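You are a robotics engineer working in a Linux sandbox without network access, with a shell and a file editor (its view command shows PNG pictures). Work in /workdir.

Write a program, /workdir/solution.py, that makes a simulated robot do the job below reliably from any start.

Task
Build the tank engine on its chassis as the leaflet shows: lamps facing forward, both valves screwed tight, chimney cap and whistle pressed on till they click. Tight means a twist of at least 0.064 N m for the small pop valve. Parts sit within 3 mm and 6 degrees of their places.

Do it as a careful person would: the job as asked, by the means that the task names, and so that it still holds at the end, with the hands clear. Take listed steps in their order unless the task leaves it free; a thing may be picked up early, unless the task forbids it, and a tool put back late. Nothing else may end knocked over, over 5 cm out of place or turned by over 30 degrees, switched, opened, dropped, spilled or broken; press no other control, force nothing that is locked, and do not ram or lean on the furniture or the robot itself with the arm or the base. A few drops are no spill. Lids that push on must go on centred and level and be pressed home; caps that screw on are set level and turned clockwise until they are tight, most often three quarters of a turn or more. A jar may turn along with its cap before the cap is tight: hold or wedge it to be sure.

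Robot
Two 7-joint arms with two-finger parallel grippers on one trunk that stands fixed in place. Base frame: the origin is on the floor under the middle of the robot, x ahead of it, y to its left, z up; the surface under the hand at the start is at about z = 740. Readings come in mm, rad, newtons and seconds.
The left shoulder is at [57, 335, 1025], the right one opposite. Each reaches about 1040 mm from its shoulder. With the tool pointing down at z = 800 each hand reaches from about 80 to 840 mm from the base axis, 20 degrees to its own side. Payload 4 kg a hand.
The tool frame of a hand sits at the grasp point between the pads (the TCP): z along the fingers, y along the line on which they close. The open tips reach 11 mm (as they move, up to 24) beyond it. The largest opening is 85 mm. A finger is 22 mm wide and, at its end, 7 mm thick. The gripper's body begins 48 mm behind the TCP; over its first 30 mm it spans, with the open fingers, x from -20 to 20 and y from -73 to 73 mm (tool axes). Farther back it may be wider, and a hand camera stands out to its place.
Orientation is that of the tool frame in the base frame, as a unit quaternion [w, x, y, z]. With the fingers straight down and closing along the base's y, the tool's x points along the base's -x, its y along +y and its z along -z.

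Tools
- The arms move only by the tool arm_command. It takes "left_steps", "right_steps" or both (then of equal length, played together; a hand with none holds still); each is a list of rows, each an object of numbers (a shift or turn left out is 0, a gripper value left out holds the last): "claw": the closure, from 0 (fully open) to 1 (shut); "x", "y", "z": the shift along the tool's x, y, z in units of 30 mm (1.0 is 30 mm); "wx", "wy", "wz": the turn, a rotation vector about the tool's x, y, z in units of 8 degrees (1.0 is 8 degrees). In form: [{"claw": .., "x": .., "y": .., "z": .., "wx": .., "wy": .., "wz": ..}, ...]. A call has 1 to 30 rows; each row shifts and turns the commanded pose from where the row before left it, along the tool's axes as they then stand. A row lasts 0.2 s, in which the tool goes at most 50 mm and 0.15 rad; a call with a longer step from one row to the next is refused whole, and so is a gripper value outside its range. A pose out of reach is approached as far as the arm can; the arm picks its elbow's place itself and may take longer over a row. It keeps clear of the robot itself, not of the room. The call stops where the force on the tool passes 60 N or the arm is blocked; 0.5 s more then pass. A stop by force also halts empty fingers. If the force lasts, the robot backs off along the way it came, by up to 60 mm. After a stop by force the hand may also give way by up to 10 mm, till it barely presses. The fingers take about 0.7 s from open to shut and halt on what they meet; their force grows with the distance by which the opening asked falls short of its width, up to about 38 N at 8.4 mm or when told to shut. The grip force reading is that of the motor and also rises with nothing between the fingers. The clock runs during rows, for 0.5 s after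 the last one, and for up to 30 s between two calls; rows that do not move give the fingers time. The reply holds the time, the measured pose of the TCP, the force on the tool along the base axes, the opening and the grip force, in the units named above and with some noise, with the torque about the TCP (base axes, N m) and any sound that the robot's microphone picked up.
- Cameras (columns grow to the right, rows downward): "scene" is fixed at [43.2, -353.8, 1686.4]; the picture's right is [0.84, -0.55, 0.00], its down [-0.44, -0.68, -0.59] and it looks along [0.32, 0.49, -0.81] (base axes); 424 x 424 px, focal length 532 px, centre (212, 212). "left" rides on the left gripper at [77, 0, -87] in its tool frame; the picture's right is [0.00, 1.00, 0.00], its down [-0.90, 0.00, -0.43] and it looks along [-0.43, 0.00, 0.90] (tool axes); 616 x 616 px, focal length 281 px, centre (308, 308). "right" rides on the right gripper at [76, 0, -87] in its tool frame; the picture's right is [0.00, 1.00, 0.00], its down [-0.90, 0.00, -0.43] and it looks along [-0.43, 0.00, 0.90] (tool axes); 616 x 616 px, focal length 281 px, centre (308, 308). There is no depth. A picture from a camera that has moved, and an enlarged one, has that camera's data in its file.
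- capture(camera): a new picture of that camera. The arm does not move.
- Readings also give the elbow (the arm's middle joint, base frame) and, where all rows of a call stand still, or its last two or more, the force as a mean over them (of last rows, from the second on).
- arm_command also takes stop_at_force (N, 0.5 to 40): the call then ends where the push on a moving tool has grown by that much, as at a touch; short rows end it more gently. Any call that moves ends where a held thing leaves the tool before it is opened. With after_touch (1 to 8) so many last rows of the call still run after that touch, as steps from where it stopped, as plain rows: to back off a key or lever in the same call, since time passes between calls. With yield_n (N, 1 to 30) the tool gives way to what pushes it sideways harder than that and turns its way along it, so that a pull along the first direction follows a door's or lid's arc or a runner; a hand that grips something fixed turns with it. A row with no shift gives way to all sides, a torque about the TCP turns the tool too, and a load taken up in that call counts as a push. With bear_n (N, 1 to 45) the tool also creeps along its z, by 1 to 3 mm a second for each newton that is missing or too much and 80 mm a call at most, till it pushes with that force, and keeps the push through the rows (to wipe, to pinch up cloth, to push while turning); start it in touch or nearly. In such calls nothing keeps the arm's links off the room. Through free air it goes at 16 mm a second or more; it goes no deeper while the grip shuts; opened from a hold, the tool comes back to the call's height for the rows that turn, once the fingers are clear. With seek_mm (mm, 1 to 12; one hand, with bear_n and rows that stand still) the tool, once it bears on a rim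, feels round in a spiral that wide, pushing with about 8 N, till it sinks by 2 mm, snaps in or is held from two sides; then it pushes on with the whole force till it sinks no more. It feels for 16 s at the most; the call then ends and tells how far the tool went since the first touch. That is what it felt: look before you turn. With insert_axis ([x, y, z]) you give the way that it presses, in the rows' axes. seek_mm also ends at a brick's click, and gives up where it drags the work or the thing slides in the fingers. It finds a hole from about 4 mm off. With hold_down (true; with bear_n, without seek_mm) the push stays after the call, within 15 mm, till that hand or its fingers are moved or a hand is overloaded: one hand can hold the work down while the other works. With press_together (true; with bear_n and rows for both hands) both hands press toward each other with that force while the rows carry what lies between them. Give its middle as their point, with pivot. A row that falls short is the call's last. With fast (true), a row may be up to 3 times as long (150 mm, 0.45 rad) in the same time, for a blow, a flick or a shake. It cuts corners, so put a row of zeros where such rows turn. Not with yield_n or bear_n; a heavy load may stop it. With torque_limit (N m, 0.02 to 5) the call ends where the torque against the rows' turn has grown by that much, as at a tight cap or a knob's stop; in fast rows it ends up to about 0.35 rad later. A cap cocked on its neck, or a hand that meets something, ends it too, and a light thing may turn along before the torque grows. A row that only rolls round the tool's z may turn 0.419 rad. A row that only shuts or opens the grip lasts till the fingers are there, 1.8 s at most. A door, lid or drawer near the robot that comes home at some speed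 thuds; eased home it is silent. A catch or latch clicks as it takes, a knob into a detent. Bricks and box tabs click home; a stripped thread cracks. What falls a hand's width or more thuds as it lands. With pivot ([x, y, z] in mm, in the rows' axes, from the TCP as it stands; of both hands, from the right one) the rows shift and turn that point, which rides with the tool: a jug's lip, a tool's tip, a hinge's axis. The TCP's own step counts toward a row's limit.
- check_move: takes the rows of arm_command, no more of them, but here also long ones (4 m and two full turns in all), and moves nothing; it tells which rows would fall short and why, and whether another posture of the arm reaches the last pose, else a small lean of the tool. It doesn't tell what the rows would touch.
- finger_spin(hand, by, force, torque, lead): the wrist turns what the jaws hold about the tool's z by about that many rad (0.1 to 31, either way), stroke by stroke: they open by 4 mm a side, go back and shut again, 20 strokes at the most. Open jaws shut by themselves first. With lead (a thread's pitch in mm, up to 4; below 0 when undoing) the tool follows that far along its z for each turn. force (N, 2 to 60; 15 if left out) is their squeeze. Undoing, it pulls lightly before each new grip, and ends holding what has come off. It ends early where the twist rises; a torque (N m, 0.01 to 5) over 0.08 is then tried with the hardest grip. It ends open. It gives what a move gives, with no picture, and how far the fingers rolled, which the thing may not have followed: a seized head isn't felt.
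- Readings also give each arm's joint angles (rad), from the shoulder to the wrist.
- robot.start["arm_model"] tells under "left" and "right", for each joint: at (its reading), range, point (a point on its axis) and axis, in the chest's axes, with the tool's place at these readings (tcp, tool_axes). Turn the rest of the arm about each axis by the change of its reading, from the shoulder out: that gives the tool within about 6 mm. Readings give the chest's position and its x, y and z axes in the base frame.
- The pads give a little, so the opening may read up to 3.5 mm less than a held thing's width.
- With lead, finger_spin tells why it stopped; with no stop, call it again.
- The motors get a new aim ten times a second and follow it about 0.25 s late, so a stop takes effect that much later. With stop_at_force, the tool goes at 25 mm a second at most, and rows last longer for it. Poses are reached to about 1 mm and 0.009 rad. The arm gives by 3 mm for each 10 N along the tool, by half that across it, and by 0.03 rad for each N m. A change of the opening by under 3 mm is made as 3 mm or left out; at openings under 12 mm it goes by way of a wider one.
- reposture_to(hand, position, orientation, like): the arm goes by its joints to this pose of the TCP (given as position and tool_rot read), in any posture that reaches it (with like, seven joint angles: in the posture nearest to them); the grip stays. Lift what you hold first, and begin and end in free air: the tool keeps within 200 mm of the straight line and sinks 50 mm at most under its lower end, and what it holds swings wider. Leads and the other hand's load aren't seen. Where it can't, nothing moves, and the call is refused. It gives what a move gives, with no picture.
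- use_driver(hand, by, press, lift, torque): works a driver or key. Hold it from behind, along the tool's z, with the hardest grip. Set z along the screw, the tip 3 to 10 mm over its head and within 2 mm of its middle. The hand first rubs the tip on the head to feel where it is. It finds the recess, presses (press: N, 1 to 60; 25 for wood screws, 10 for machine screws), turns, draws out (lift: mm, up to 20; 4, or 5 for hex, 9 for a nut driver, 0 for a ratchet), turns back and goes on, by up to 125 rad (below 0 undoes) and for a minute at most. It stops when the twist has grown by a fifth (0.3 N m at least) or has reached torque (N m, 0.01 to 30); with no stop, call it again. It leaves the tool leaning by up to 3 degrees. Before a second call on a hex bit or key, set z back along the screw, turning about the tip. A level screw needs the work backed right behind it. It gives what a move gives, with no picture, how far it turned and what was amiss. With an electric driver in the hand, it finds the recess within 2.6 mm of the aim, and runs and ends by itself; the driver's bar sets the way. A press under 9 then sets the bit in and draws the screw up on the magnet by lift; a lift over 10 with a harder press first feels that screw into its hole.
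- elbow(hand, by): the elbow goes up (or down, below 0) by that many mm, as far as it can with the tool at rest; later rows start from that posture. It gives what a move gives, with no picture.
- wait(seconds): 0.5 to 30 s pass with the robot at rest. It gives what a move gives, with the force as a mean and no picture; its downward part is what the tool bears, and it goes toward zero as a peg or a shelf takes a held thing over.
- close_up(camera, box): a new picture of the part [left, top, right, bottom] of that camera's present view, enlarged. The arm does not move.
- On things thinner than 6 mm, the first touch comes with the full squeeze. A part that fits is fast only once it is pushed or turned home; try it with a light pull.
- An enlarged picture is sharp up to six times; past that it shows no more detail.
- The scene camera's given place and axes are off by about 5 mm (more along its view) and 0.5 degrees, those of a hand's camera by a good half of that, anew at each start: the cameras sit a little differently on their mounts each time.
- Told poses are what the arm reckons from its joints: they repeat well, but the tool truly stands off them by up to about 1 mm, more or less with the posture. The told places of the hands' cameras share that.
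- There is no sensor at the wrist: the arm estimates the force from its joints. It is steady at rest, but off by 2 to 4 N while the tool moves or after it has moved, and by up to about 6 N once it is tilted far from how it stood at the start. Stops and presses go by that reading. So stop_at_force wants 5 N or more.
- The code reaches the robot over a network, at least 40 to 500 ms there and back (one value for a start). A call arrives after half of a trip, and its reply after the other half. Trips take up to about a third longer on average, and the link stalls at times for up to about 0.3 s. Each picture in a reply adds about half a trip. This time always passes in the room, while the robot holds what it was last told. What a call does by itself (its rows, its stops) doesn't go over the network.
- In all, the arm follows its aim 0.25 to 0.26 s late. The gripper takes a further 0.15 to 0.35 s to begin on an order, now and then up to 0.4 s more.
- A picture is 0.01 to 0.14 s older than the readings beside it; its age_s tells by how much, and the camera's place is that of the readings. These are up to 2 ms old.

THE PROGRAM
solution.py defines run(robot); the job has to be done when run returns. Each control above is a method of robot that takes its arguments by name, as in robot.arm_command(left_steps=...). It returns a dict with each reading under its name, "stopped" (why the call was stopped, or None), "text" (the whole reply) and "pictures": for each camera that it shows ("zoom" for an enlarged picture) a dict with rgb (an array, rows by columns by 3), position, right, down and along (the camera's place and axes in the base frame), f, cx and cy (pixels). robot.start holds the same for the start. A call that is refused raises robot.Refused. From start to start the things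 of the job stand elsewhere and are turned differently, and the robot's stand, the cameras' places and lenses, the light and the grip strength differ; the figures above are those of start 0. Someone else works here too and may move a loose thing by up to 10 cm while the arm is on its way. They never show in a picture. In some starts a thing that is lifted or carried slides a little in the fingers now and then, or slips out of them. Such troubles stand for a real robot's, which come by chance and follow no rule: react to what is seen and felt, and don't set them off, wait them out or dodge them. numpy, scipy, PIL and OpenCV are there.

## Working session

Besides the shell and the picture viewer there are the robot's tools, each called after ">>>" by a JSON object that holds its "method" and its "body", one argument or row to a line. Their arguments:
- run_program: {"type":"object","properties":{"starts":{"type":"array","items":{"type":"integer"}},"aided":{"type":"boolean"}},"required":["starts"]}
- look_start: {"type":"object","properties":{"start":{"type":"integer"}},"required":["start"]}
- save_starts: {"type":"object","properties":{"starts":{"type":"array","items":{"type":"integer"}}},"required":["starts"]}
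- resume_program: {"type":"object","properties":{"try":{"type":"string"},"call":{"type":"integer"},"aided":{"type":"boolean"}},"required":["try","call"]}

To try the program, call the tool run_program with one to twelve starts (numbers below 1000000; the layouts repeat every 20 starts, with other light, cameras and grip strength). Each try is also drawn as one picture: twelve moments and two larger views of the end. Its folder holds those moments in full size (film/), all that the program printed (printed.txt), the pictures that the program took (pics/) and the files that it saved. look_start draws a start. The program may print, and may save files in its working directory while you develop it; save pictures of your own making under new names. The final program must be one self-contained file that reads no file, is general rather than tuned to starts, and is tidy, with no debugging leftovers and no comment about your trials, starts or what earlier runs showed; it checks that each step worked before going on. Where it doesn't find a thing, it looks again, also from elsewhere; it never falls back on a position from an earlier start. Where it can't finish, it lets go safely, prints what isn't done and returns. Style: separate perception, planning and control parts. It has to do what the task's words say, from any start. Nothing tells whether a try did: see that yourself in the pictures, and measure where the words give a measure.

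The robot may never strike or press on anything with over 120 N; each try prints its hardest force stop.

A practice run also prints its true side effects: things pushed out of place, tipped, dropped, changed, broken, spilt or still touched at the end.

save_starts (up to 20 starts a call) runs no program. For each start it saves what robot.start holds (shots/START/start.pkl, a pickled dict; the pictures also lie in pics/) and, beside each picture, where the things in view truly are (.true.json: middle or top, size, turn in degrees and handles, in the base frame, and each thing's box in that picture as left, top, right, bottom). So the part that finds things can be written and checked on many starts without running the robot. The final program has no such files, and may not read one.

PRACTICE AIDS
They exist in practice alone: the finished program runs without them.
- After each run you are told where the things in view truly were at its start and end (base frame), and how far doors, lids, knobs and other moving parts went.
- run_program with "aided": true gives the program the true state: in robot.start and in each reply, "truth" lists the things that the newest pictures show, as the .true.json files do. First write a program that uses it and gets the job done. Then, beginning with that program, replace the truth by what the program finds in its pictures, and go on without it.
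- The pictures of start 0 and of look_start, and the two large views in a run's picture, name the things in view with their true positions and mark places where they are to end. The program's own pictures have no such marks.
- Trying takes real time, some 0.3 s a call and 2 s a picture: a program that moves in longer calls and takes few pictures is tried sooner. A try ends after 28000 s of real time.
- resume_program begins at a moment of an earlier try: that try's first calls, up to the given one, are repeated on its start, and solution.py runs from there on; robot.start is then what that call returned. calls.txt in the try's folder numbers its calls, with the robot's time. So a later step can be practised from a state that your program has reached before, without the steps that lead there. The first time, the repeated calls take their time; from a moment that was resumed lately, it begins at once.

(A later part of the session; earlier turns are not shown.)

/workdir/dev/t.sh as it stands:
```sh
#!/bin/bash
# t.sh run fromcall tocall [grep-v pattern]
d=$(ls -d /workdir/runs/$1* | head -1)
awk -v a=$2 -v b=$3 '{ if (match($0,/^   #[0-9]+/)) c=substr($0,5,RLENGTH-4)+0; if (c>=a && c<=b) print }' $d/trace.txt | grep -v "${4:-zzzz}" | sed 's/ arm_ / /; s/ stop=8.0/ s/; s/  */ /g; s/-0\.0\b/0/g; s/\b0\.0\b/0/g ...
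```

```bash
cd /workdir; ls -la --time-style=full-iso runs/021_start0 runs/021_start1 | head -40; ls --time-style=full-iso -l runs/021_start0/pics | sed -n '2p;$p'; ls --time-style=full-iso -l runs/021_start1/pics | sed -n '2p;$p'; ls runs/021_start1/pics | wc -l; tail -1 runs/021_start*/trace.txt; grep '^==' runs/021_start1/trace.txt | head -30; nproc; uptime
```

```text
runs/021_start0:
total 1492
drwxr-xr-x  4 agent agent    4096 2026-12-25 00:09:59.984654147 +0000 .
drwxr-xr-x 41 agent agent    4096 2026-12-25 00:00:05.132680861 +0000 ..
-rw-r--r--  1 agent agent    5440 1970-01-01 00:00:00.000000000 +0000 calls.txt
drwxr-xr-x  2 agent agent    4096 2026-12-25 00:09:59.960654148 +0000 film
-rw-r--r--  1 agent agent 1238687 1970-01-01 00:00:00.000000000 +0000 film.png
drwxr-xr-x  2 agent agent    4096 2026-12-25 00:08:24.900968402 +0000 pics
-rw-r--r--  1 agent agent    1653 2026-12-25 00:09:20.932655901 +0000 printed.txt
-rw-r--r--  1 agent agent  120035 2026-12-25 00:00:01.580503004 +0000 solution.py
-rw-r--r--  1 agent agent  101688 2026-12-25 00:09:20.939579446 +0000 trace.pkl
-rw-r--r--  1 agent agent   29524 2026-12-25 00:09:20.939579446 +0000 trace.txt

runs/021_start1:
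total 2024
drwxr-xr-x  4 agent agent    4096 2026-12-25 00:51:04.912543450 +0000 .
drwxr-xr-x 41 agent agent    4096 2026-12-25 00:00:05.132680861 +0000 ..
-rw-r--r--  1 agent agent   25879 1970-01-01 00:00:00.000000000 +0000 calls.txt
drwxr-xr-x  2 agent agent    4096 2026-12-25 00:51:04.796543455 +0000 film
-rw-r--r--  1 agent agent 1264732 1970-01-01 00:00:00.000000000 +0000 film.png
drwxr-xr-x  2 agent agent   20480 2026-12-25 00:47:58.900469709 +0000 pics
-rw-r--r--  1 agent agent    2954 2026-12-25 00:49:05.528548812 +0000 printed.txt
-rw-r--r--  1 agent agent  120035 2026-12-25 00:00:05.137306810 +0000 solution.py
-rw-r--r--  1 agent agent  510891 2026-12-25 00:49:05.536548811 +0000 trace.pkl
-rw-r--r--  1 agent agent   97935 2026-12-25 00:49:05.540548811 +0000 trace.txt
-rw-r--r-- 1 agent agent    194 1970-01-01 00:00:00.000000000 +0000 000_left.json
-rw-r--r-- 1 agent agent 513277 1970-01-01 00:00:00.000000000 +0000 229_zoom.png
-rw-r--r-- 1 agent agent    192 1970-01-01 00:00:00.000000000 +0000 000_left.json
-rw-r--r-- 1 agent agent 460164 1970-01-01 00:00:00.000000000 +0000 998_zoom.png
448
== [0] left side tank  call 78
== [1] right side tank  call 101
== [2] boiler  call 123
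== [3] smokebox  call 148
== [4] rear valve  call 178
== [5] rear valve  call 202
== [6] front valve  call 228
== [7] front valve  call 256
== [8] front valve  call 282
== [9] left filler lid  call 309
== [10] right filler lid  call 331
== [11] dome cover  call 354
== [12] chimney  call 379
== [13] chimney cap  call 404
== [14] chimney cap  call 428
== [15] bunker  call 454
== [16] coal  call 479
== [17] cab  call 502
== [18] roof  call 524
== [19] whistle  call 546
== [20] whistle  call 570
== [21] whistle  call 586
== [22] whistle  call 600
== [23] whistle  call 614
== [24] whistle  call 628
== [25] whistle  call 642
== [26] whistle  call 656
== [27] whistle  call 671
== [28] whistle  call 685
== [29] whistle  call 699
2
 00:51:27 up  5:11,  0 users,  load average: 0.02, 0.11, 0.09tail: option used in invalid context -- 1
```

View /workdir/runs/021_start1/film.png

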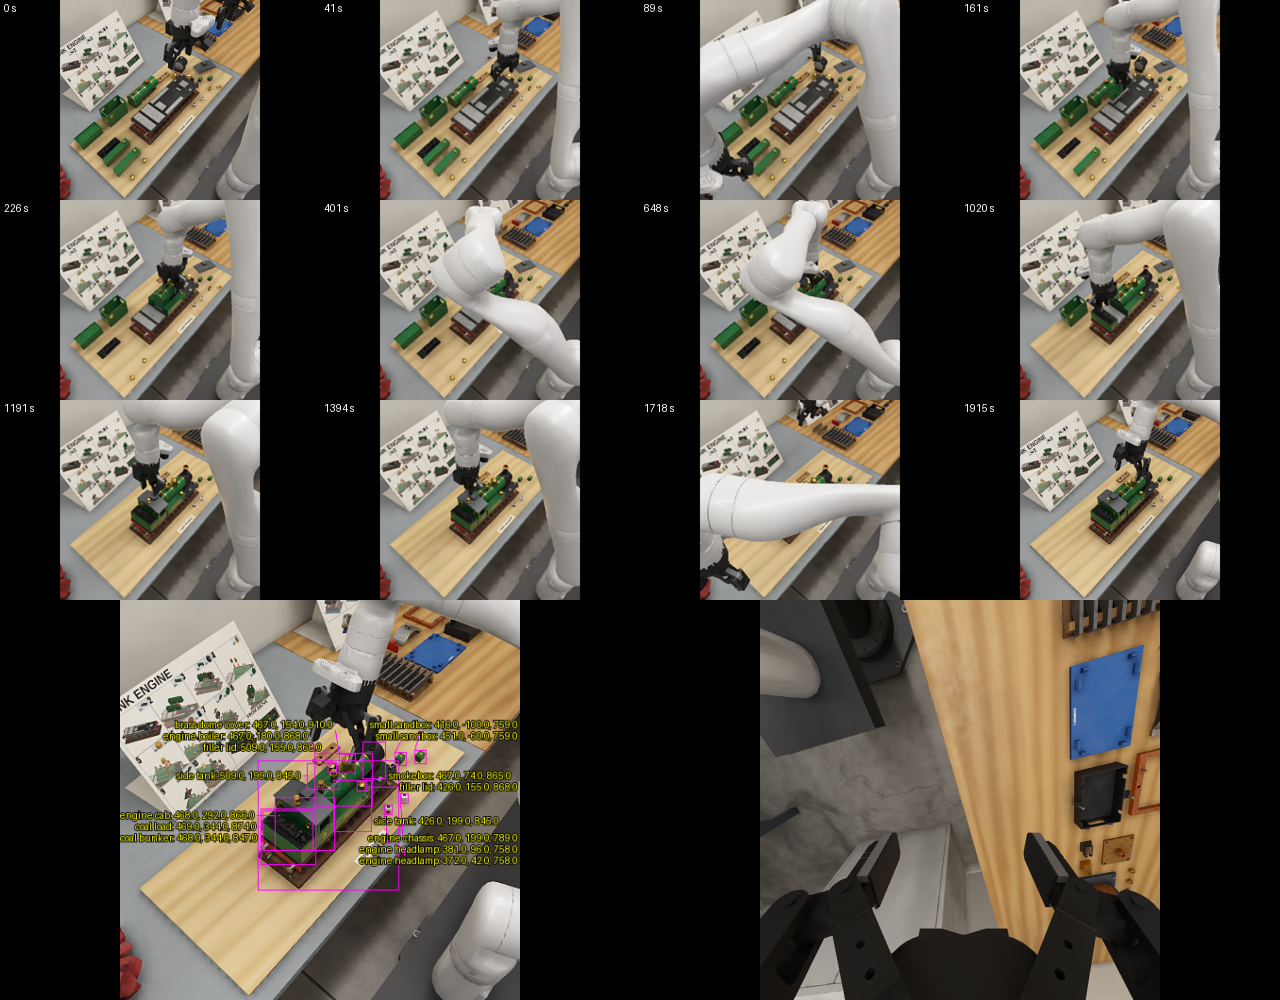

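```bash
cd /workdir; for s in 0 1; do tail -n 1 runs/021_start$s/trace.txt; done; dev/t.sh 021_start0 76 128 | head -70
```

```text
cpu 58
cpu 230
 #77 l n6 t128 [240.7 487.9 962.4] F [0 -0 -1] q[-0.3 -0.1 0.4 2.2 0 1.0 0.2] g 85.1 0 
 read cab [578.7 387.3 750.1] yaw 1 tilt 7 s0.43 g0.44 m0.65 
 read boiler [506.2 204.7 749.1] yaw -90 tilt 0 s0.61 g0.70 m0.96 
 read bunker [522.3 524.8 748.3] yaw -0 tilt 1 s0.57 g0.94 m1.04 
 read roof [492.9 -201.0 747.3] yaw 47 tilt 11 s0.68 g0.88 m1.12 
 read smokebox [269.5 63.5 748.7] yaw 84 tilt 0 s0.62 g0.62 m0.93 
 read side tank [318.9 500.0 748.9] yaw -90 tilt 0 s0.68 g0.87 m1.11 
 read side tank [379.0 499.9 749.0] yaw -90 tilt 0 s0.59 g0.88 m1.03 
 read coal [443.8 512.0 749.4] yaw -0 tilt 0 s0.54 g0.87 m0.97 
 read rack [510.9 46.7 748.5] yaw 90 tilt 0 s0.59 g0.59 m0.89 
 read dome cover [541.0 -32.0 748.0] yaw 63 tilt 0 s0.75 g0.93 m1.21 
 read chimney [320.8 -13.1 748.9] yaw 4 tilt 0 s0.56 g0.78 m0.95 
 read sandbox [452.0 -76.1 749.0] yaw -178 tilt 0 s0.70 g0.78 m1.09 
 read sandbox [427.9 -3.0 749.0] yaw 169 tilt 0 s0.62 g0.79 m1.02 
 read chimney cap [580.3 -108.9 738.9] yaw -46 tilt 0 s0.76 g0.93 m1.22 
 read lamp [277.7 147.0 748.7] yaw -119 tilt 0 s0.60 g0.62 m0.91 
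 read lamp [283.8 -11.2 748.7] yaw -73 tilt 0 s0.58 g0.61 m0.88 
 read valve [505.2 -64.0 755.2] yaw 158 tilt 90 s0.66 g0.94 m1.13 
 read valve [485.3 9.5 755.7] yaw 77 tilt 90 s0.65 g0.89 m1.09 
 read whistle [250.5 -24.8 755.2] yaw -79 tilt 90 s0.62 g0.77 m1.00 
 read filler lid [282.4 507.3 748.2] yaw 57 tilt 0 s0.52 g0.91 m0.97 
 read filler lid [262.2 438.3 748.4] yaw -180 tilt 0 s0.44 g0.86 m0.88 
 read cab [522.6 377.3 748.2] yaw 0 tilt 0 s0.78 g0.70 m1.13 
find[1] views 11-22 of 21 NOT [] leads [] 27s
== [0] left side tank call 78
 plan side tank left cost 9 w 26.0 take[3 p4.0 yaw -90 lean 15] leave[4 p4.0 yaw -92 lean 15] tip [5.6 0 30.6] to [425 234 845] 2.6s
 #82 l n11 t163 [319.4 500.7 894.9] F [0 -1 0] q[-0.4 0.4 0.5 2.0 -0.4 1.0 -0.5] g 34.0 0 
 #83 l n10 s t165 [319.3 500.4 848.2] F [0 -2 1] q g 34.0 0 
 read side tank [318.9 499.8 748.6] yaw -90 tilt 0 s0.84 g0.91 m1.29 
 fit[6] confirm side tank [23] at [318.8 499.8 748.5] d [0 0 -0.1] [0.2 0 0] sup 0.74 n289 
 #85 l n1 t168 [319.0 499.9 848.5] F [1 -2 1] q g 34.0 0.1 
 #86 l n8 s t170 [318.8 499.5 817.3] F [1 0 -0] q g 34.0 0.1 
 #87 l n3 s t171 [319.1 500.6 808.0] F [1 0 0] q g 34.0 0 
 #88 l n2 s t173 [317.9 499.9 803.0] F [-1 -1 0] q g 34.0 0 
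 read side tank [321.2 501.5 748.9] yaw -90 tilt 0 s0.53 g0.45 m0.76 
 fit[7] confirm side tank [24] at [321.1 501.8 749.0] d [-0.1 0.3 0.1] [0 0 0] sup 0.45 n292 
** left side tank: the side tank has moved
 #91 l n3 t176 [318.5 500.1 851.6] F [-0 0 0] q g 34.0 0.1 
 #92 l n25 t182 [341.7 662.5 965.5] F [-0 -1 1] q[-1.2 0.6 -0.3 1.3 0 1.5 2.6] g 84.9 0.1 
 #95 l n7 t185 [232.3 637.7 965.6] F [0 -1 -0] q[-1.4 0.4 -0.2 1.8 -0.2 1.3 2.4] g 84.9 0 
 #98 l n8 t189 [350.2 660.6 1079.5] F [-0 1 1] q[-1.0 0.3 -0.2 1.4 0.1 1.5 2.1] g 84.9 0 
 #100 r n22 t195 [300.9 342.9 966.6] F [0 -2 0] q[1.0 0.8 -0.4 1.0 0.2 1.0 0.1] g 85.1 0.1 
 pres doubt side tank 0.74
find[2] views 25-27 of 0 NOT [] leads [] 1s
== [1] left side tank call 101
 plan side tank left cost 9 w 26.0 take[3 p4.0 yaw -90 lean 15] leave[4 p4.0 yaw -92 lean 15] tip [5.6 0 30.6] to [425 234 845] 0.1s
 #103 r n22 t204 [329.5 -557.8 1080.5] F [1 0 1] q[-0.2 0.1 0.5 1.7 -0.1 1.4 0.2] g 85.1 0 
 #107 l n24 t211 [320.0 502.7 955.8] F [0 0 1] q[-0.6 0.2 0.2 1.9 -0.2 1.2 -0.7] g 34.0 0.1 
 #108 l n22 s t216 [319.5 502.8 848.5] F [-0 -2 1] q g 34.0 0.1 
 read side tank [321.4 505.2 748.9] yaw -90 tilt 0 s0.57 g0.48 m0.82 
 fit[13] confirm side tank [28] at [321.4 505.7 749.0] d [0 0.5 0.1] [0 0 0] sup 0.49 n296 
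 #110 l n1 t219 [321.0 507.2 848.7] F [-1 -0 -0] q g 34.0 0.1 
 #111 l n8 s t221 [321.3 506.4 817.2] F [1 1 0] q g 34.0 0.1 
 #112 l n3 s t223 [321.6 506.7 809.1] F [0 -1 1] q g 34.0 0 
 #113 l n2 s t224 [321.5 506.1 802.5] F [1 0 1] q g 34.0 0 
 read side tank [321.4 505.4 748.9] yaw -90 tilt 0 s0.56 g0.49 m0.81 
 fit[14] confirm side tank [29] at [321.4 505.8 749.0] d [0 0.4 0] [0 0 0] sup 0.49 n287 
 #115 l n1 t227 [321.5 506.2 802.8] F [0 -0 1] q g 26.0 34.4 
 #117 l n16 t232 [424.3 235.6 912.3] F [1 -0 -1] q[0 0.3 -0.1 2.0 -0.3 0.9 -1.4] g 26.0 35.4 
 fit[15] fitted side tank [30] at [424.1 235.4 858.7] d [0.3 0.2 0] [0.1 -0.1 -0.1] sup 0.39 n275 
 fit[16] fitted side tank [30] at [424.0 236.4 857.6] d [0.1 1.1 -1.1] [1.0 0 -0.1] sup 0.40 n273 
 fit[17] fitted side tank [30] at [423.8 227.3 863.1] d [0.3 1.7 4.1] [2.2 -0.1 -0.4] sup 0.24 n291 
 fit[18] fitted side tank [30] at [424.1 240.4 855.9] d [-0.1 -4.2 -4.9] [-5.5 0.1 -0.3] sup 0.24 n274 
 fit[19] fitted side tank [30] at [424.1 239.8 855.0] d [0.3 4.6 2.3] [4.8 -0.3 -0.3] sup 0.32 n278 
 fit[20] fitted side tank [30] at [424.0 227.4 859.9] d [0.5 1.7 6.9] [2.1 -0.1 0.1] sup 0.21 n276 
 fit[21] fitted side tank [30] at [424.1 239.6 854.4] d [-0.1 -5.0 -0.4] [-6.6 0.2 -0.2] sup 0.30 n272 
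 fit[22] seen_place chassis [30] at [382.8 235.9 748.4] d [0.1 0.2 -0.1] [0 0 0.1] sup 0.52 n220 
 #119 l n1 t234 [424.3 235.6 912.2] F [1 -0 -1] q g 26.0 35.1 
 #120 l n4 s t236 [424.3 235.4 899.2] F [0 -1 -1] q g 26.0 35.0 
 #121 l n3 s t237 [424.7 235.4 890.2] F [-0 -0 1] q g 26.0 35.0 
```

```bash
cd /workdir; cat src/e_control.py
```

```text
# ======================================================================================
# Control
# ======================================================================================

ROW_SHIFT, ROW_TURN, ROWS = 45.0, 0.14, 30      # the longest row used, in mm and rad, and the rows in a call
LADEN_SHIFT = 30.0  # the longest row with a part in the hand
TOUCH, FIRM_TOUCH = 8.0, 14.0       # the forces in N at which guarded moves end
GIVE = 0.38         # how far the arm gives under a push, in mm per N
SQUEEZE = 10.0      # the fingers are asked to close this far into a part, which gives their full force
PARKING = {'left': (350.0, 660.0, 1080.0), 'right': (330.0, -560.0, 1080.0)}


class Setback(Exception):
    """A step did not work out. The job goes on from what a new look round `spot` shows."""

    def __init__(self, message, spot=None):
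        super().__init__(message)
        self.spot = spot


class OutOfReach(Setback):
    """The arm cannot take a pose. It has not moved."""


def raised(T, height):
    return shift(z=height) @ T


def paced(start, legs, speed=ROW_SHIFT):
    """Poses one row apart along the legs of a way, slower at both ends of each leg."""
    poses = []
    for leg in legs:
        path = [poses[-1] if poses else start] + list(leg)
        steps = np.array([difference(b, a) for a, b in zip(path, path[1:])])
        lengths = np.maximum(np.linalg.norm(steps[:, :3], axis=1) / speed, np.linalg.norm(steps[:, 3:], axis=1) / ROW_TURN) + 1e-9
        ends = np.cumsum(lengths)
        for count in itertools.count(1):
            marks = np.arange(count) + 0.5
            shares = np.minimum(1, np.minimum(marks, count - marks) / (1.5 if speed > 5 else 0.5))
            if shares.sum() >= ends[-1]:
                break
        for mark in np.cumsum(shares) / shares.sum() * ends[-1] if ends[-1] > 1e-4 else ():
            i = min(np.searchsorted(ends, mark), len(ends) - 1)
            poses.append(nudged(path[i], steps[i] * (1 - (ends[i] - mark) / lengths[i])))
    return poses


def rows_for(start, poses):
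    rows = []
    for before, after in zip([start] + list(poses), poses):
        step = inverse(before) @ after
        values = np.concatenate([step[:3, 3] / 30, np.degrees(rotation_vector(step[:3, :3])) / 8])
        rows.append(dict(zip(('x', 'y', 'z', 'wx', 'wy', 'wz'), values.tolist())))
    return rows


class Link:
    """The calls to the robot, with the newest readings."""

    def __init__(self, robot):
        self.robot, self.readings, self.clicks = robot, dict(robot.start), 0

    def call(self, control, **arguments):
        try:
            reply = getattr(self.robot, control)(**arguments)
        except self.robot.Refused as refusal:
            raise Setback(f'{control} was refused: {refusal}') from None
        self.readings.update(reply)
        self.clicks += any(word in str(reply.get('heard')) for word in ('click', 'snap'))
        return reply


@dataclass
class Load:
    """A thing in the fingers."""
    thing: Thing
    pose: np.ndarray        # in the tool frame, as last seen
    expected: np.ndarray    # in the tool frame, as it was gripped or as it has slid since
    width: float
    source: np.ndarray      # where it was taken from


class Arm:
    """An arm with its gripper and camera. Rows move a commanded pose that cannot be read; `aim` keeps track of it."""

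    def __init__(self, link, side):
        self.link, self.side, self.load = link, side, None
        model = link.robot.start['arm_model'][side]
        self.roll_sign = np.sign(np.dot(model['axis'][-1], np.array(model['tool_axes'])[:, 2]))
        self.camera, self.posture = View(link.robot.start['pictures'][side]), list(self.reading('joint angles'))
        self.offset, self.mount = np.zeros(3), np.eye(4)      # corrections to the told places of the tool and the camera
        self.aim, self.lens = self.tool, inverse(self.tool) @ self.camera.told

    def reading(self, name):
        return self.link.readings[f'{self.side}_{name}']

    @property
    def tool(self):
        w, x, y, z = self.reading('tool_rot')
        return pose(Rotation.from_quat([x, y, z, w]).as_matrix(), self.reading('position') + self.offset)

    @property
    def gap(self):
        return float(np.clip(self.reading('finger_gap'), 0, FULL_GAP))

    @property
    def roll(self):
        return self.roll_sign * math.degrees(self.reading('joint angles')[-1])

    @property
    def parked(self):
        return np.linalg.norm(self.tool[:3, 3] - PARKING[self.side]) < 20

    @property
    def twisted(self):
        """Whether the joints at the shoulder or in the forearm have crept toward their stops."""
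        swivel, lift, upper_arm, _, forearm, _, _ = self.reading('joint angles')
        return max(abs(swivel), abs(upper_arm), abs(forearm)) > 1.9 or lift < -0.25

    def outline(self, gap=None):
        """Points on the hand and on what it holds, in the tool frame."""
        points = [hand_points(self.gap)] + ([] if gap is None else [hand_points(gap)])
        if self.load:
            points.append(apply(self.load.pose, self.load.thing.kind.mesh.surface(6.0)[0]))
        return np.concatenate(points)

    def send(self, poses, gap=None, **options):
        """Plays the poses row by row and tells why it stopped, if it did."""
        for first in range(0, len(poses), ROWS):
            chunk = poses[first:first + ROWS]
            rows = rows_for(self.aim, chunk)
            if gap is not None:
                rows[0]['claw'] = float(np.clip(1 - gap / FULL_GAP, 0, 1))
            stopped = self.link.call('arm_command', **{f'{self.side}_steps': rows}, **options)['stopped']
            self.aim = self.tool if stopped or 'bear_n' in options else chunk[-1]
            if self.load and ('left the tool' in (stopped or '') or self.gap < max(self.load.width - SQUEEZE, 0) + 1.5):
                thing = self.load.thing
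                thing.pose, thing.lost, thing.fallen, self.load = self.tool @ self.load.pose, True, True, None
                raise Setback(f'the {thing.kind.name} slipped out of the fingers', thing.middle)
            if stopped:
                return stopped
        return None

    def move(self, *legs, gap=None):
        """Goes through free air."""
        poses = paced(self.aim, legs, LADEN_SHIFT if self.load else ROW_SHIFT)
        if not poses and gap is None:
            return
        poses = poses or [self.aim]
        length = np.linalg.norm(poses[-1][:3, 3] - self.aim[:3, 3])
        stopped = self.send(poses, gap)
        error = difference(self.tool, self.aim)
        astray = np.linalg.norm(error[:3]) > 3 or np.linalg.norm(error[3:]) > 0.04
        self.aim = nudged(self.aim, error * (1 if astray else 0.5 * (length > 15)))
        if stopped or np.linalg.norm(error[:3]) > 8 or np.linalg.norm(error[3:]) > 0.1:
            raise Setback(f'the {self.side} arm did not arrive ({stopped or "it fell short"})', self.tool[:3, 3])

    def lower(self, depth, speed=2.0, slack=0.0, trim=np.zeros(6)):
        """Goes slowly down by so much, first making a small step aside, and tells whether it met something.

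        Friction in the joints can pass for a touch. So one before the last `slack` mm has to repeat at a higher force.
        """
        way, before = [nudged(raised(self.aim, -drop), trim) for drop in (min(depth / 2, 2), depth)], np.inf
        for force in (TOUCH, FIRM_TOUCH, FIRM_TOUCH, FIRM_TOUCH):
            if not self.send(paced(self.aim, [way if force == TOUCH else way[1:]], speed), stop_at_force=force):
                return False
            height = self.tool[2, 3]
            if before - height < 1.2 or height - way[1][2, 3] < slack:
                break
            before = height
        return True

    def sink(self, goal, onward=0.0, slack=0.0):
        """Goes down to a pose in stages and tells whether it met something on the way, or so many mm further on.

        Each stage makes up for how far the friction in the joints has left the one before aside.
        """
        height, trim = self.aim[2, 3] - goal[2, 3], np.zeros(6)
        self.move([raised(goal, height)])
        for level in [level for level in (14, 6) if level < height - 3] + [0]:
            if self.lower(height - level, 4, trim=trim):
                return True
            height, trim = level, difference(raised(goal, level), self.tool) * 0.8
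        return onward > 0 and self.lower(onward, slack=slack, trim=trim)

    def bear(self, force):
        """Presses straight down with a force and eases off again. Gives the height to which the tool got."""
        self.send([self.aim] * 10, bear_n=force, insert_axis=(-Z @ self.aim[:3, :3]).tolist())
        height = self.tool[2, 3]
        self.send(paced(self.aim, [[raised(self.aim, GIVE * force)]], 4))
        self.aim = self.tool
        return height

    def spin(self, angle, torque, lead):
        """Screws in what is between the fingers, by up to so many rad, and tells whether the twist rose."""
        stopped = self.link.call('finger_spin', hand=self.side, by=angle, torque=torque, lead=lead)['stopped']
        self.aim = self.tool
        return bool(stopped)

    def set_gap(self, gap):
        self.send([self.aim], gap)

    def untwist(self):
        """Takes the posture nearest to the first one, leaving the tool where it is."""
        self.link.call('reposture_to', hand=self.side, position=self.reading('position'), orientation=self.reading('tool_rot'),
                       like=self.posture[:-1] + list(self.reading('joint angles')[-1:]))
        self.aim = self.tool

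    def reaches(self, poses):
        """Whether the arm can go through these poses, each of which may be far from the one before."""
        return not self.link.call('check_move', **{f'{self.side}_steps': rows_for(self.aim, poses)}).get(
            f'{self.side} hand would fall short')

    def look(self, points=None, margin=12.0):
        """A picture of the hand's camera, enlarged round the points with a margin in mm."""
        camera, size = self.camera, int(self.camera.size[0])
        camera.told = self.tool @ self.lens
        camera.set_mount(self.mount)
        if points is None:
            picture = self.link.call('capture', camera=self.side)['pictures'][self.side]
        else:
            pixels, depths = camera.project(points)
            low, high = np.clip(pixels.min(0), 0, size), np.clip(pixels.max(0), 0, size)
            side = int(np.clip((high - low).max() + 2 * margin * camera.f / np.median(depths), size / 6 + 1, size))
            left, top = np.clip((low + high - side) / 2, 0, size - side).astype(int).tolist()
            picture = self.link.call('close_up', camera=self.side, box=[left, top, left + side, top + side])['pictures']['zoom']
        picture = dict(picture, position=picture['position'] + self.offset)
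        return View(picture, self.mount, [(finger_mesh(round(self.gap)), self.tool)], camera.tints)


class Rig:
    """Both arms among the things of a scene. One works at a time while the other is parked."""

    def __init__(self, robot, scene):
        self.scene, self.link = scene, Link(robot)
        self.arms = {side: Arm(self.link, side) for side in SHOULDERS}

    def heights(self, arm, margin):
        return self.scene.heights(arm.load and arm.load.thing, margin=margin)

    def above(self, arm, tool, least=0.0, gap=None):
        """A pose over this one at which the hand is clear of everything, at least so much higher."""
        return raised(tool, max(self.heights(arm, 2).lift_for(arm.outline(gap), tool[None], 6)[0], least))

    def easiest(self, tools):
        """The arms with these poses, the pairs that are easiest to take up first."""
        options = []
        for arm in self.arms.values():
            costs = strain(arm.side, tools) + 12 * arm.parked + 0.04 * abs(arm_shape(arm.side, tools)[2] - arm.roll)
            options += [(cost, arm, tool) for cost, tool in zip(costs, tools) if np.isfinite(cost)]
        return [(arm, tool) for _, arm, tool in sorted(options, key=lambda option: option[0])]

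    def take_up(self, tools, gap):
        """Brings an empty hand to one of these poses. Gives its arm, or None if neither gets there."""
        for arm, tool in self.easiest(np.array(tools))[:5]:
            with contextlib.suppress(OutOfReach):
                self.claim(arm)
                self.travel(arm, tool, gap)
                return arm
        return None

    def withdraw(self, arm):
        arm.move([self.above(arm, arm.aim, 45)])

    def claim(self, arm):
        """Parks the other arm, and gives this one an easy posture if it has lost that."""
        for other in self.arms.values():
            if other is not arm:
                self.park(other)
        if arm.twisted:
            self.park(arm)
            arm.untwist()

    def park(self, arm):
        if not arm.parked:
            poses = np.array([tool_pose(PARKING[arm.side], yaw) for yaw in range(0, 360, 15)])
            self.travel(arm, poses[np.argmin(abs(arm_shape(arm.side, poses)[2] - np.clip(arm.roll, -120, 120)))])

    def travel(self, arm, goal, gap=None):
        """Takes the tool over everything to the goal, and slowly where it has to go down among the things.

        The fingers change their opening once they are clear.
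        """
        heights = self.scene.wary_heights(arm.load and arm.load.thing)
        if np.linalg.norm(difference(goal, arm.aim)[:2]) < 15 and is_at(CHASSIS, goal, arm.aim, 80, 12) and gap is None:
            top = max(goal[2, 3], arm.aim[2, 3])
            return arm.move([raised(arm.aim, top - arm.aim[2, 3])], [raised(goal, top - goal[2, 3])], [goal])
        for up, across, down in route(arm.side, arm.aim, goal, arm.roll, heights, arm.outline(gap)):
            if arm.reaches(up + across[1::2] + down):
                unsafe = max(across[-1][2, 3] - goal[2, 3] - 12, 0)
                down = [raised(goal, unsafe)]
                if gap is None or abs(gap - arm.gap) < 0.5:
                    arm.move(up, across, down)
                else:
                    arm.move(up)
                    arm.move(across, down, gap=gap)
                if unsafe and arm.lower(unsafe, 5):
                    raise Setback(f'the {arm.side} hand met something on its way down', goal[:3, 3])
                return None
        self.scene.refused.append((arm.side, goal))
        raise OutOfReach(f'the {arm.side} arm cannot get there')

    def rehearse(self, arm, *tools):
        """Makes sure, without moving, that the arm can go down to each of these poses in turn."""
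        path, at, roll, heights = [], arm.aim, arm.roll, self.scene.wary_heights()
        for tool in tools:
            up, across, down = route(arm.side, at, tool, roll, heights, arm.outline())[0]
            path += up + across[3::4] + down
            at, roll = tool, arm_shape(arm.side, tool)[2]
            if not arm.reaches(path):
                self.scene.refused.append((arm.side, tool))
                raise OutOfReach(f'the {arm.side} arm cannot take the planned grip')
```

```bash
cd /workdir; for d in runs/005_start*; do echo $d $(stat -c %y $d/solution.py | cut -c12-19) $(stat -c %y $d/printed.txt | cut -c12-19) $(stat -c %y $d/film | cut -c12-19); done; free -m; df -h /workdir | tail -1; du -sh runs
```

```text
runs/005_start0 19:54:06 19:54:06 19:54:50
runs/005_start1 19:54:50 19:54:50 19:55:28
runs/005_start2 19:54:09 19:54:09 19:54:47
runs/005_start3 19:54:05 19:54:05 19:54:49
runs/005_start4 19:54:10 19:54:10 19:54:44
runs/005_start5 19:54:52 19:54:52 19:55:28
runs/005_start6 19:54:50 19:54:51 19:55:28
runs/005_start7 19:55:29 19:55:29 19:56:00
runs/005_start8 19:54:50 19:54:51 19:55:28
runs/005_start9 19:55:28 19:55:28 19:55:59
               total        used        free      shared  buff/cache   available
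Mem:            3984         316        3719          13         145        3667
Swap:              0           0           0
/dev/vda        252G  2.4G   79G   3% /
762M	runs
```

```bash
cd /workdir; cat src/c2_search.py
```

```text
# The range of each material in brightness, red over green and green over blue: logarithms, against the board's wood.
# Further lines for a material cover its highlights and its sides, which mirror the wood.
NEUTRAL = (-0.19, -0.05), (-0.36, -0.17)
PALETTE = [
    (WOOD, (-0.85, 0.25), (-0.05, 0.06), (-0.10, 0.10)),
    (TABLE, (-0.30, 0.25), *NEUTRAL),
    (GREEN, (-2.2, 0.3), (-1.5, -0.2), (-0.2, 0.6)),
    (GREEN, (-1.3, -0.25), (-0.2, 0.02), (0.18, 0.42)),
    (BLACK, (-3.0, -0.4), (-0.18, 0.0), (-0.36, -0.08)),
    (BLACK, (-3.0, -1.25), (-0.1, 0.06), (-0.2, 0.03)),
    (BRASS, (-1.3, 0.6), (0.0, 0.33), (0.24, 1.3)),
    (BRASS, (-0.2, 0.6), (-0.06, 0.1), (0.24, 1.3)),
    (BRASS, (0.28, 0.9), (-0.14, 0.1), (-0.2, 0.3)),
    (COPPER, (-1.5, 0.3), (0.2, 0.8), (-0.05, 0.5)),
    (WHITE, (-0.15, 0.8), *NEUTRAL),
    (WHITE, (-0.75, 0.0), (-0.08, 0.06), (-0.17, 0.05)),
    (RED, (-2.2, -0.3), (0.5, 1.8), (-0.3, 0.4)),
    (GREY, (-1.1, -0.2), *NEUTRAL),
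    (STEEL, (-0.9, 0.9), (-0.19, 0.0), (-0.36, -0.1)),
    (BEECH, (-1.3, 0.05), (0.09, 0.25), (-0.03, 0.22)),
    (BROWN, (-2.0, -0.55), (0.04, 0.3), (-0.17, 0.1)),
    (PAPER, (0.0, 0.8), (-0.15, -0.02), (-0.3, -0.12)),
    (ROUGH, (-3.0, -0.4), (-0.2, 0.3), (-0.36, 0.1)),
]
SOFTNESS = (0.12, 0.04, 0.07)


def likeness(rgb, wood_at, tints):
    """For each material, how well each pixel fits it, from 0 to 1. Colours count against the wood seen in a mask, or before."""
    red, green, blue = np.log(rgb.astype(np.float32) + 12).transpose(2, 0, 1)
    features = green, red - green, green - blue
    warm = wood_at & (abs(features[1] - 0.13) < 0.09) & (abs(features[2] - 0.29) < 0.16) & (green > 4.4)
    if warm.mean() > 0.1:
        wood = [np.median(f[warm]) for f in features]
        tints.append(wood)
    else:
        wood = np.median(tints, 0) if tints else (5.15, 0.13, 0.29)
    layers = np.zeros((ROUGH + 1,) + green.shape, np.float32)
    for material, *ranges in PALETTE:
        match = 1
        for values, middle, (low, high), soft in zip(features, wood, ranges, SOFTNESS):
            beyond = abs(values - np.float32(middle + (low + high) / 2)) - (high - low) / 2
            match = match * np.clip(1 - beyond / soft, 0, 1)
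        layers[material] = np.maximum(layers[material], match)
    return layers


class Evidence:
    """The colours of a view, at half its size, beside what the things known so far would show there."""

    def __init__(self, view, things):
        self.view, self.size = view, view.size // 2
        self.rays = view.rays(np.moveaxis(np.indices(self.size[::-1])[::-1], 0, -1).reshape(-1, 2) * 2 + 1.0)
        self.depth = (TABLE_TOP - view.eye[2]) / np.minimum(self.rays[:, 2], -1e-3)
        self.shown = np.full(len(self.rays), TABLE)
        self.open = np.ones(len(self.rays), bool)
        for mesh, T in view.blockers:
            self.open &= view.cast(mesh, T, self.rays)[1] < 0
        self.things, self.explained = [], None
        self.add(*things)
        wood_at = (self.shown == WOOD) if (self.shown == WOOD).any() else self.open & (self.shown == TABLE)
        small = cv2.resize(view.rgb, tuple(self.size), interpolation=cv2.INTER_AREA)
        self.layers = likeness(small, wood_at.reshape(self.size[::-1]), view.tints).reshape(ROUGH + 1, -1)

    def add(self, *things):
        self.things += things
        for mesh, T in (thing.body for thing in things):
            reach, face = self.view.cast(mesh, T, self.rays)
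            nearer = reach < self.depth
            self.depth[nearer], self.shown[nearer], self.explained = reach[nearer], mesh.colours[face[nearer]], None

    def locate(self, points):
        """The index of each point's pixel, and whether the point is in sight."""
        pixels, depths = self.view.project(points)
        cells = np.clip(pixels / 2, 0, self.size - 1).astype(np.int32)
        index = cells[..., 1] * self.size[0] + cells[..., 0]
        return index, self.view.within(pixels, 0) & self.open[index] & (depths < self.depth[index] + 4)

    def gains(self, points, materials):
        """How much better its material fits each point's pixel than what is known to be there; and whether it is in sight."""
        if self.explained is None:
            self.explained = np.zeros(len(self.rays), np.float32)
            for material in np.unique(self.shown):
                near = cv2.dilate((self.shown == material).astype(np.uint8).reshape(self.size[::-1]), np.ones((3, 3), np.uint8))
                self.explained = np.maximum(self.explained, self.layers[material] * near.ravel())
        index, seen = self.locate(points)
        return (self.layers[materials, index] - self.explained[index]) * seen, seen

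    def match(self, kind, T):
        """For a part that is known to be there: how many of its points show in their colour, and how many are in sight."""
        shape, middle = template(kind), apply(T, kind.mesh.middle)
        index, seen = self.locate(middle + shape.points @ T[:3, :3].T)
        weights = seen * np.maximum(shape.normals @ (unit(self.view.eye - middle) @ T[:3, :3]), 0)
        return np.array([self.layers[shape.materials, index] @ weights, weights.sum()])


Template = namedtuple('Template', 'points normals materials hull area')
COMPASS = np.array([[math.cos(a), math.sin(a)] for a in np.arange(10) * np.pi / 5])


@lru_cache(maxsize=None)
def template(kind):
    """Points on a part, about its middle, in random order. They favour what is seen from all round, and rare materials."""
    mesh, random, hits = kind.mesh, np.random.default_rng(0), []
    ways = unit(random.normal(size=(60, 3)))
    for way in ways:
        eye = mesh.middle + 20 * mesh.radius * way
        aims = random.uniform(-1, 1, (300, 2)) @ swing(Z, way)[:3, :2].T * mesh.radius + mesh.middle
        reach, face = mesh.cast(eye, aims - eye)
        hits.append(np.column_stack([eye + (aims - eye)[face >= 0] * reach[face >= 0, None] - mesh.middle, face[face >= 0]]))
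    hits = np.concatenate(hits)
    materials = mesh.colours[hits[:, 3].astype(int)]
    odds = np.bincount(materials)[materials] ** -0.4
    chosen = hits[random.choice(len(hits), 600, replace=False, p=odds / odds.sum())]
    points, faces = chosen[:, :3], chosen[:, 3].astype(int)
    hull = mesh.corners[np.unique((mesh.corners @ np.concatenate([ways[:20], -ways[:20]]).T).argmax(0))] - mesh.middle
    return Template(points, mesh.normals[faces], mesh.colours[faces], hull, 16 * mesh.radius ** 2 * len(hits) / (60 * 300))


def halo(kind, turns, middles, item):
    """For parts in many poses: on what share of a line round their outline their main material shows in a view."""
    shape = template(kind)
    hull = middles[:, None] + shape.hull @ turns.transpose(0, 2, 1)
    outermost = (item.view.project(hull)[0] @ COMPASS.T).argmax(1)
    ring = np.take_along_axis(hull, outermost[..., None], 1) + (4 + 0.08 * kind.mesh.radius) * COMPASS @ item.view.axes[:, :2].T
    steps = np.roll(ring, 1, 1) - ring
    lengths = np.linalg.norm(steps @ item.view.axes[:, :2], axis=2)
    shown = sum(np.maximum(item.gains(ring + t * steps, np.bincount(shape.materials).argmax())[0], 0) for t in (0.25, 0.75)) / 2
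    return (shown * lengths).sum(1) / lengths.sum(1)


def colour_scores(kind, turns, middles, evidence, count, strict=1.0):
    """For parts in many poses: the area (mm2) in a view that their colours explain anew, and that as a share of it all.

    The same colours just outside a part's outline count against it, as far as the score is strict.
    """
    points, normals, materials = (values[:count] for values in template(kind)[:3])
    total, weight, views = np.zeros((3, len(turns)))
    for item in evidence:
        pixels, depths = item.view.project(middles)
        near = np.flatnonzero(item.view.within(pixels, -0.5 * kind.mesh.radius * item.view.f / depths[:, None]))
        facing = np.maximum(np.einsum('ni,nij->nj', unit(item.view.eye - middles[near]), turns[near]) @ normals.T, 0)
        gains, seen = item.gains(middles[near, None] + points @ turns[near].transpose(0, 2, 1), materials)
        gains, seen = (gains * facing).sum(1), (seen * facing).sum(1)
        hopeful = near[gains > 0]
        total[near] += gains
        total[hopeful] -= 0.7 * strict * halo(kind, turns[hopeful], middles[hopeful], item) * seen[gains > 0]
        weight[near] += seen
        views[near] += seen / np.maximum(facing.sum(1), 1e-6)
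    return total / np.maximum(views, 1) * template(kind).area / len(points), total / np.maximum(weight, 0.1 * len(points))


@lru_cache(maxsize=None)
def rests(kind):
    """The turns in which a part can lie on a level surface. The one in which it is laid out comes first."""
    sides = [turn(axis, 90) for axis in {0: [Y], 1: [Y, -Y, X, -X], 2: [Y, X]}[kind.folds]]
    ends = [np.eye(4), turn(X, 180)] * kind.standing
    return np.array(sides + ends if kind is WHISTLE else ends + sides)[:, :3, :3]


def apart(kind, turns, middles, other_turn, other_middle):
    """Roughly how far the ends of parts in these poses are from those of another."""
    sideways = [np.linalg.norm(turns[..., 0] - sign * other_turn[:, 0], axis=-1) for sign in (1, -1)]
    spun = {0: 0, 1: sideways[0], 2: np.minimum(*sideways)}[kind.folds]
    swung = np.linalg.norm(turns[..., 2] - other_turn[:, 2], axis=-1)
    return np.linalg.norm(middles - other_middle, axis=-1) + 0.7 * kind.mesh.radius * np.maximum(swung, spun)


def colour_candidates(kind, evidence, scene, zone, tumbled, effort):
    """The poses in a zone (x0, y0, x1, y1) that the colours speak most for, by rounds of random trials near the best.

    A part that has tumbled may lie in any way and on top of other things.
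    """
    random, mesh, shape = np.random.default_rng(effort), kind.mesh, template(kind)
    feet = np.concatenate([shape.points[:30], shape.hull])
    terrain = scene.heights().at if tumbled else scene.ground

    def random_turns(n):
        lying = rests(kind)[random.integers(len(rests(kind)) if tumbled else 1, size=n)]
        level = Rotation.from_rotvec(random.uniform(0, 2 * np.pi, (n, 1)) * Z).as_matrix() @ lying
        return np.where(random.random((n, 1, 1)) < 0.4 * tumbled, Rotation.random(n, random).as_matrix(), level)

    n = effort * int(np.clip((zone[2] - zone[0]) * (zone[3] - zone[1]) / (3 if tumbled else 0.7 * min(mesh.radius, 30)), 3000, 32000))
    turns = random_turns(n)
    middles = np.column_stack([random.uniform(zone[:2], zone[2:], (n, 2)), random.choice([0.0, 2000.0], n)])
    for spread, keep in [(0.5, 40), (0.35, 30), (0.22, 22), (0.13, 16), (0.08, 12), (0.04, 10), (0, 3 + kind.count + 2 * tumbled)]:
        reach = feet @ turns.transpose(0, 2, 1)
        low, high = ((level(reach + middles[:, None]) - reach[..., 2]).max(1) for level in (scene.ground, terrain))
        middles[:, 2] = np.clip(middles[:, 2], low, np.maximum(low, high))
        scores = colour_scores(kind, turns, middles, evidence, 36 if len(turns) == n else 100 if spread > 0.15 else 220, 1 - 1.7 * spread)[0]
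        scores[((middles[:, :2] < zone[:2]) | (middles[:, :2] > zone[2:])).any(1)] = 0
        if not tumbled:
            tilt = np.degrees(np.arccos(np.clip(turns[:, 2] @ rests(kind)[0, 2], -1, 1)))
            scores[tilt > np.where(abs(scene.inset(middles)) < mesh.radius, min(35, 700 / mesh.radius), 0.1)] = 0
        best = []
        while len(best) < keep * (1 + effort) / 2 and scores.max() > 0.01 * shape.area:
            best.append(scores.argmax())
            scores[apart(kind, turns, middles, turns[best[-1]], middles[best[-1]]) < 0.55 * mesh.radius] = 0
            scores[np.linalg.norm(middles - middles[best[-1]], axis=1) < mesh.radius] *= 0.93 if tumbled else 0.75
        if not spread or not best:
            return [pose(turns[i], middles[i] - turns[i] @ mesh.middle) for i in best]
        parents = np.repeat(best, 50)
        noise = random.normal(size=(len(parents), 6)) * spread * random.random((len(parents), 1))
        noise[:, 3:5] *= random.random((len(parents), 1)) < 0.35
        noise[:, 5] += np.pi / 2 * random.integers(4, size=len(parents)) * (random.random(len(parents)) < 0.15)
        noise[::50] = 0
        middles = middles[parents] + noise[:, :3] * min(mesh.radius, 60)
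        turns = Rotation.from_rotvec(noise[:, 3:] * [1.5, 1.5, 1]).as_matrix() @ turns[parents]
        fresh = (random.random(len(parents)) < spread) & (np.arange(len(parents)) % 50 > 0)
        turns[fresh] = random_turns(len(parents))[fresh]


def footing(kind, T):
    """The height of the surface on which a part would rest in this pose."""
    if kind is VALVE:
        return T[2, 3] - VALVE_FLATS / 2
    return T[2, 3] if T[2, 2] > 0.9 else apply(T, kind.mesh.corners)[:, 2].min()


def levelled(kind, T, scene, tolerance=4.0):
    """The pose of a part that lies flat on the board or on the table within so many degrees of T, or None."""
    ups = rests(kind)[:, 2]
    up = ups[np.argmax(ups @ T[2, :3])]
    if kind.folds == 0 and abs(up[2]) < 0.5:
        up = unit(T[2, :3] * [1, 1, 0])
        if kind is VALVE:
            up = apply(turn(Z, 60 * round(math.degrees(math.atan2(up[1], up[0])) / 60)), X)
    middle = apply(T, kind.mesh.middle)
    result = shift(*middle) @ swing(T[:3, :3] @ up, Z) @ shift(*-middle) @ T
    rise = scene.ground(middle) - footing(kind, result)
    flat = abs(T[2, :3] @ up) > math.cos(math.radians(tolerance)) or kind is VALVE and abs(T[2, 2]) < math.sin(math.radians(tolerance))
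    return shift(z=rise) @ result if flat and abs(rise) < 3 + 0.15 * tolerance else None


def with_symmetry(kind, T, known):
    """Adds that a round part's turn about its own axis is of no concern."""
    return known + looseness(T, 1e3, (1e3, 1e3, 0.1), T[:3, :3]) if kind.folds == 0 and kind is not VALVE else known


def lying_loose(kind, T, slack, level):
    """How well a part's pose is known if it may be so many mm off, and if it lies level on the ground or not."""
    rise, tilt = (0.4, 0.3) if level else (0.6 * slack, 2 * slack)
    return with_symmetry(kind, T, looseness(T, (slack, slack, rise), (tilt, tilt, 3 * slack), pivot=apply(T, kind.mesh.middle)))


Sighting = namedtuple('Sighting', 'thing support gain merit')


def sighted(kind, T, evidence, scene):
    """A candidate, fitted to the edges and judged by them and by its colours."""
    middle, radius = apply(T, kind.mesh.middle), kind.mesh.radius
    near = sorted(evidence, key=lambda item: np.linalg.norm(item.view.project(middle)[0] - item.view.size / 2))[:4]
    views = [item.view for item in near if item.view.within(item.view.project(middle)[0], -radius)]
    others = [thing.body for thing in evidence[0].things if np.linalg.norm(thing.middle - middle) < thing.kind.mesh.radius + radius + 50]
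    reaches = (9, 5, 3, 1.8) if radius > 40 else (4, 2.5, 1.5)
    flat, found = levelled(kind, T, scene, 16), []
    if flat is not None:
        found.append(fit(kind.mesh, flat, views, lying_loose(kind, flat, reaches[0], True), others, reaches))
    if flat is None or found[0].support < 0.55 and scene.inset(middle) < radius:
        free = fit(kind.mesh, T, views, lying_loose(kind, T, reaches[0], False), others, reaches[:1] + reaches)
        if flat is None or levelled(kind, free.pose, scene) is None:
            found.append(free._replace(support=0.93 * free.support))
    best = max(found, key=lambda result: result.support)
    gain = float(colour_scores(kind, best.pose[None, :3, :3], apply(best.pose, kind.mesh.middle)[None], near, 1000)[1][0])
    support = best.support * min(1, best.shown / 60)
    return Sighting(Thing(kind, best.pose), support, gain, support + 0.5 * gain)


def presence(kind, found, evidence):
    """How surely a known part shows as it was fitted, by its edges and its colours."""
    matched, seen = sum(item.match(kind, found.pose) for item in evidence)
    return found.support + 0.5 * matched / max(seen, 1)


def look_alikes(kind, T, tumbled):
    """The same part turned about its middle in the ways that leave its outline much as it is."""
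    size, middle, result = kind.mesh.high - kind.mesh.low, kind.mesh.middle, []
    for R in Rotation.create_group('O').as_matrix():
        other = T @ shift(*middle) @ pose(R) @ shift(*-middle)
        same = [apart(kind, U[:3, :3], middle, other[:3, :3], middle) < 1 for U in [T] + result]
        stays = abs(other[2, 2] - T[2, 2]) < 0.3 and (kind.folds == 0 or other[2, :3] @ T[2, :3] > 0.9)
        if not any(same) and (abs(abs(R) @ size - size) < 0.3 * size).all() and (tumbled or stays):
            result.append(other)
    return result


def overlap(first, second):
    """Whether two things would take up the same room: a good share of the smaller lies deep under the skin of the larger."""
    small, large = sorted((first, second), key=lambda thing: thing.kind.mesh.radius)
    mesh = small.kind.mesh
    if np.linalg.norm(small.middle - large.middle) > mesh.radius + large.kind.mesh.radius:
        return False
    inner = apply(inverse(large.pose) @ small.pose, mesh.middle + 0.7 * template(small.kind).points[:60])
    skin, faces = large.kind.mesh.surface(3.0)
    nearest = np.linalg.norm(inner[:, None] - skin, axis=2).argmin(1)
    return (((inner - skin[nearest]) * large.kind.mesh.normals[faces[nearest]]).sum(1) < 0.5).mean() > 0.35


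def best_reading(sighting, evidence, scene, tumbled, margin=0.0):
    """A sighting, or one of its look-alikes if that is better by a margin."""
    kind = sighting.thing.kind
    rivals = [sighted(kind, T, evidence, scene) for T in look_alikes(kind, sighting.thing.pose, tumbled)]
    return max([sighting] + rivals, key=lambda rival: rival.merit + margin * (rival is sighting))


def find_things(scene, views, wanted, zone, tumbled=False, bar=0.78):
    """Looks for the wanted kinds, the large ones first, and notes in the scene those that it is sure of.

    Gives the leads to the rest: the sightings that fell short, the best first.
    """
    evidence, wanted = [Evidence(view, scene.known()) for view in views], list(wanted)
    for effort in (1, 3):
        leads = []
        for kind in sorted(set(wanted), key=lambda kind: (-template(kind).area, kind.name)):
            candidates = [thing.pose for thing in scene.things if thing.kind is kind and thing.lost]
            for anyhow in {False, tumbled}:
                candidates += colour_candidates(kind, evidence, scene, zone, anyhow, effort)
            for sighting in sorted((sighted(kind, T, evidence, scene) for T in candidates), key=lambda sighting: -sighting.merit):
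                if kind not in wanted or any(overlap(sighting.thing, other) for other in scene.known(scene.board, scene.chassis)):
                    continue
                if sighting.merit > bar - 0.25:
                    sighting = best_reading(sighting, evidence, scene, tumbled)
                if sighting.merit > bar:
                    wanted.remove(kind)
                    scene.note(sighting.thing)
                    for item in evidence:
                        item.add(sighting.thing)
                else:
                    leads.append(sighting)
    return sorted((lead for lead in leads if lead.thing.kind in wanted and lead.merit > 0.4), key=lambda lead: -lead.merit)


def fit_sheet(kind, T, views, others):
    return fit(kind.mesh, T, views, looseness(T, (8, 8, 0.2), (0.02, 0.02, 1.5)), others, (18, 11, 7, 4))


def find_sheet(kind, views, others, near, span):
    """The board or the leaflet, within a span of a spot: first where its material ends all round its outline, then by its edges."""
    evidence, face = [Evidence(view, []) for view in views], np.argmax(kind.mesh.normals[:, 2] * kind.mesh.areas)
    material, corners = {BOARD: (WOOD, rectangle(*BOARD.mesh.high)), CARD: (PAPER, kind.mesh.quads[face])}[kind]
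    sides = list(zip(corners, np.roll(corners, 1, 0)))
    outline = np.concatenate([np.linspace(a, b, 25) for a, b in sides])
    outward = np.repeat([unit((a + b) / 2 - corners.mean(0)) for a, b in sides], 25, 0)
    origins = np.stack(np.meshgrid(*[np.arange(-half, half + 1, 11) for half in span], [0]), -1).reshape(-1, 1, 3) + [*near, TABLE_TOP]
    trials = []
    for yaw in np.arange(-20, 21, 2):
        scores = 0
        for item in evidence:
            (inner, inner_seen), (outer, outer_seen) = (item.locate(apply(turn(Z, yaw), outline + margin * outward) + origins)
                                                        for margin in (-8, 11))
            scores += (item.layers[material, inner] * (1 - item.layers[material, outer]) * inner_seen * outer_seen).sum(1)
        trials.append((scores.max(), shift(*origins[scores.argmax(), 0]) @ turn(Z, yaw)))
    T = max(trials, key=lambda trial: trial[0])[1]
    found = fit_sheet(kind, T, views, others)
    return Thing(kind, found.pose) if found.support > 0.3 else None
```

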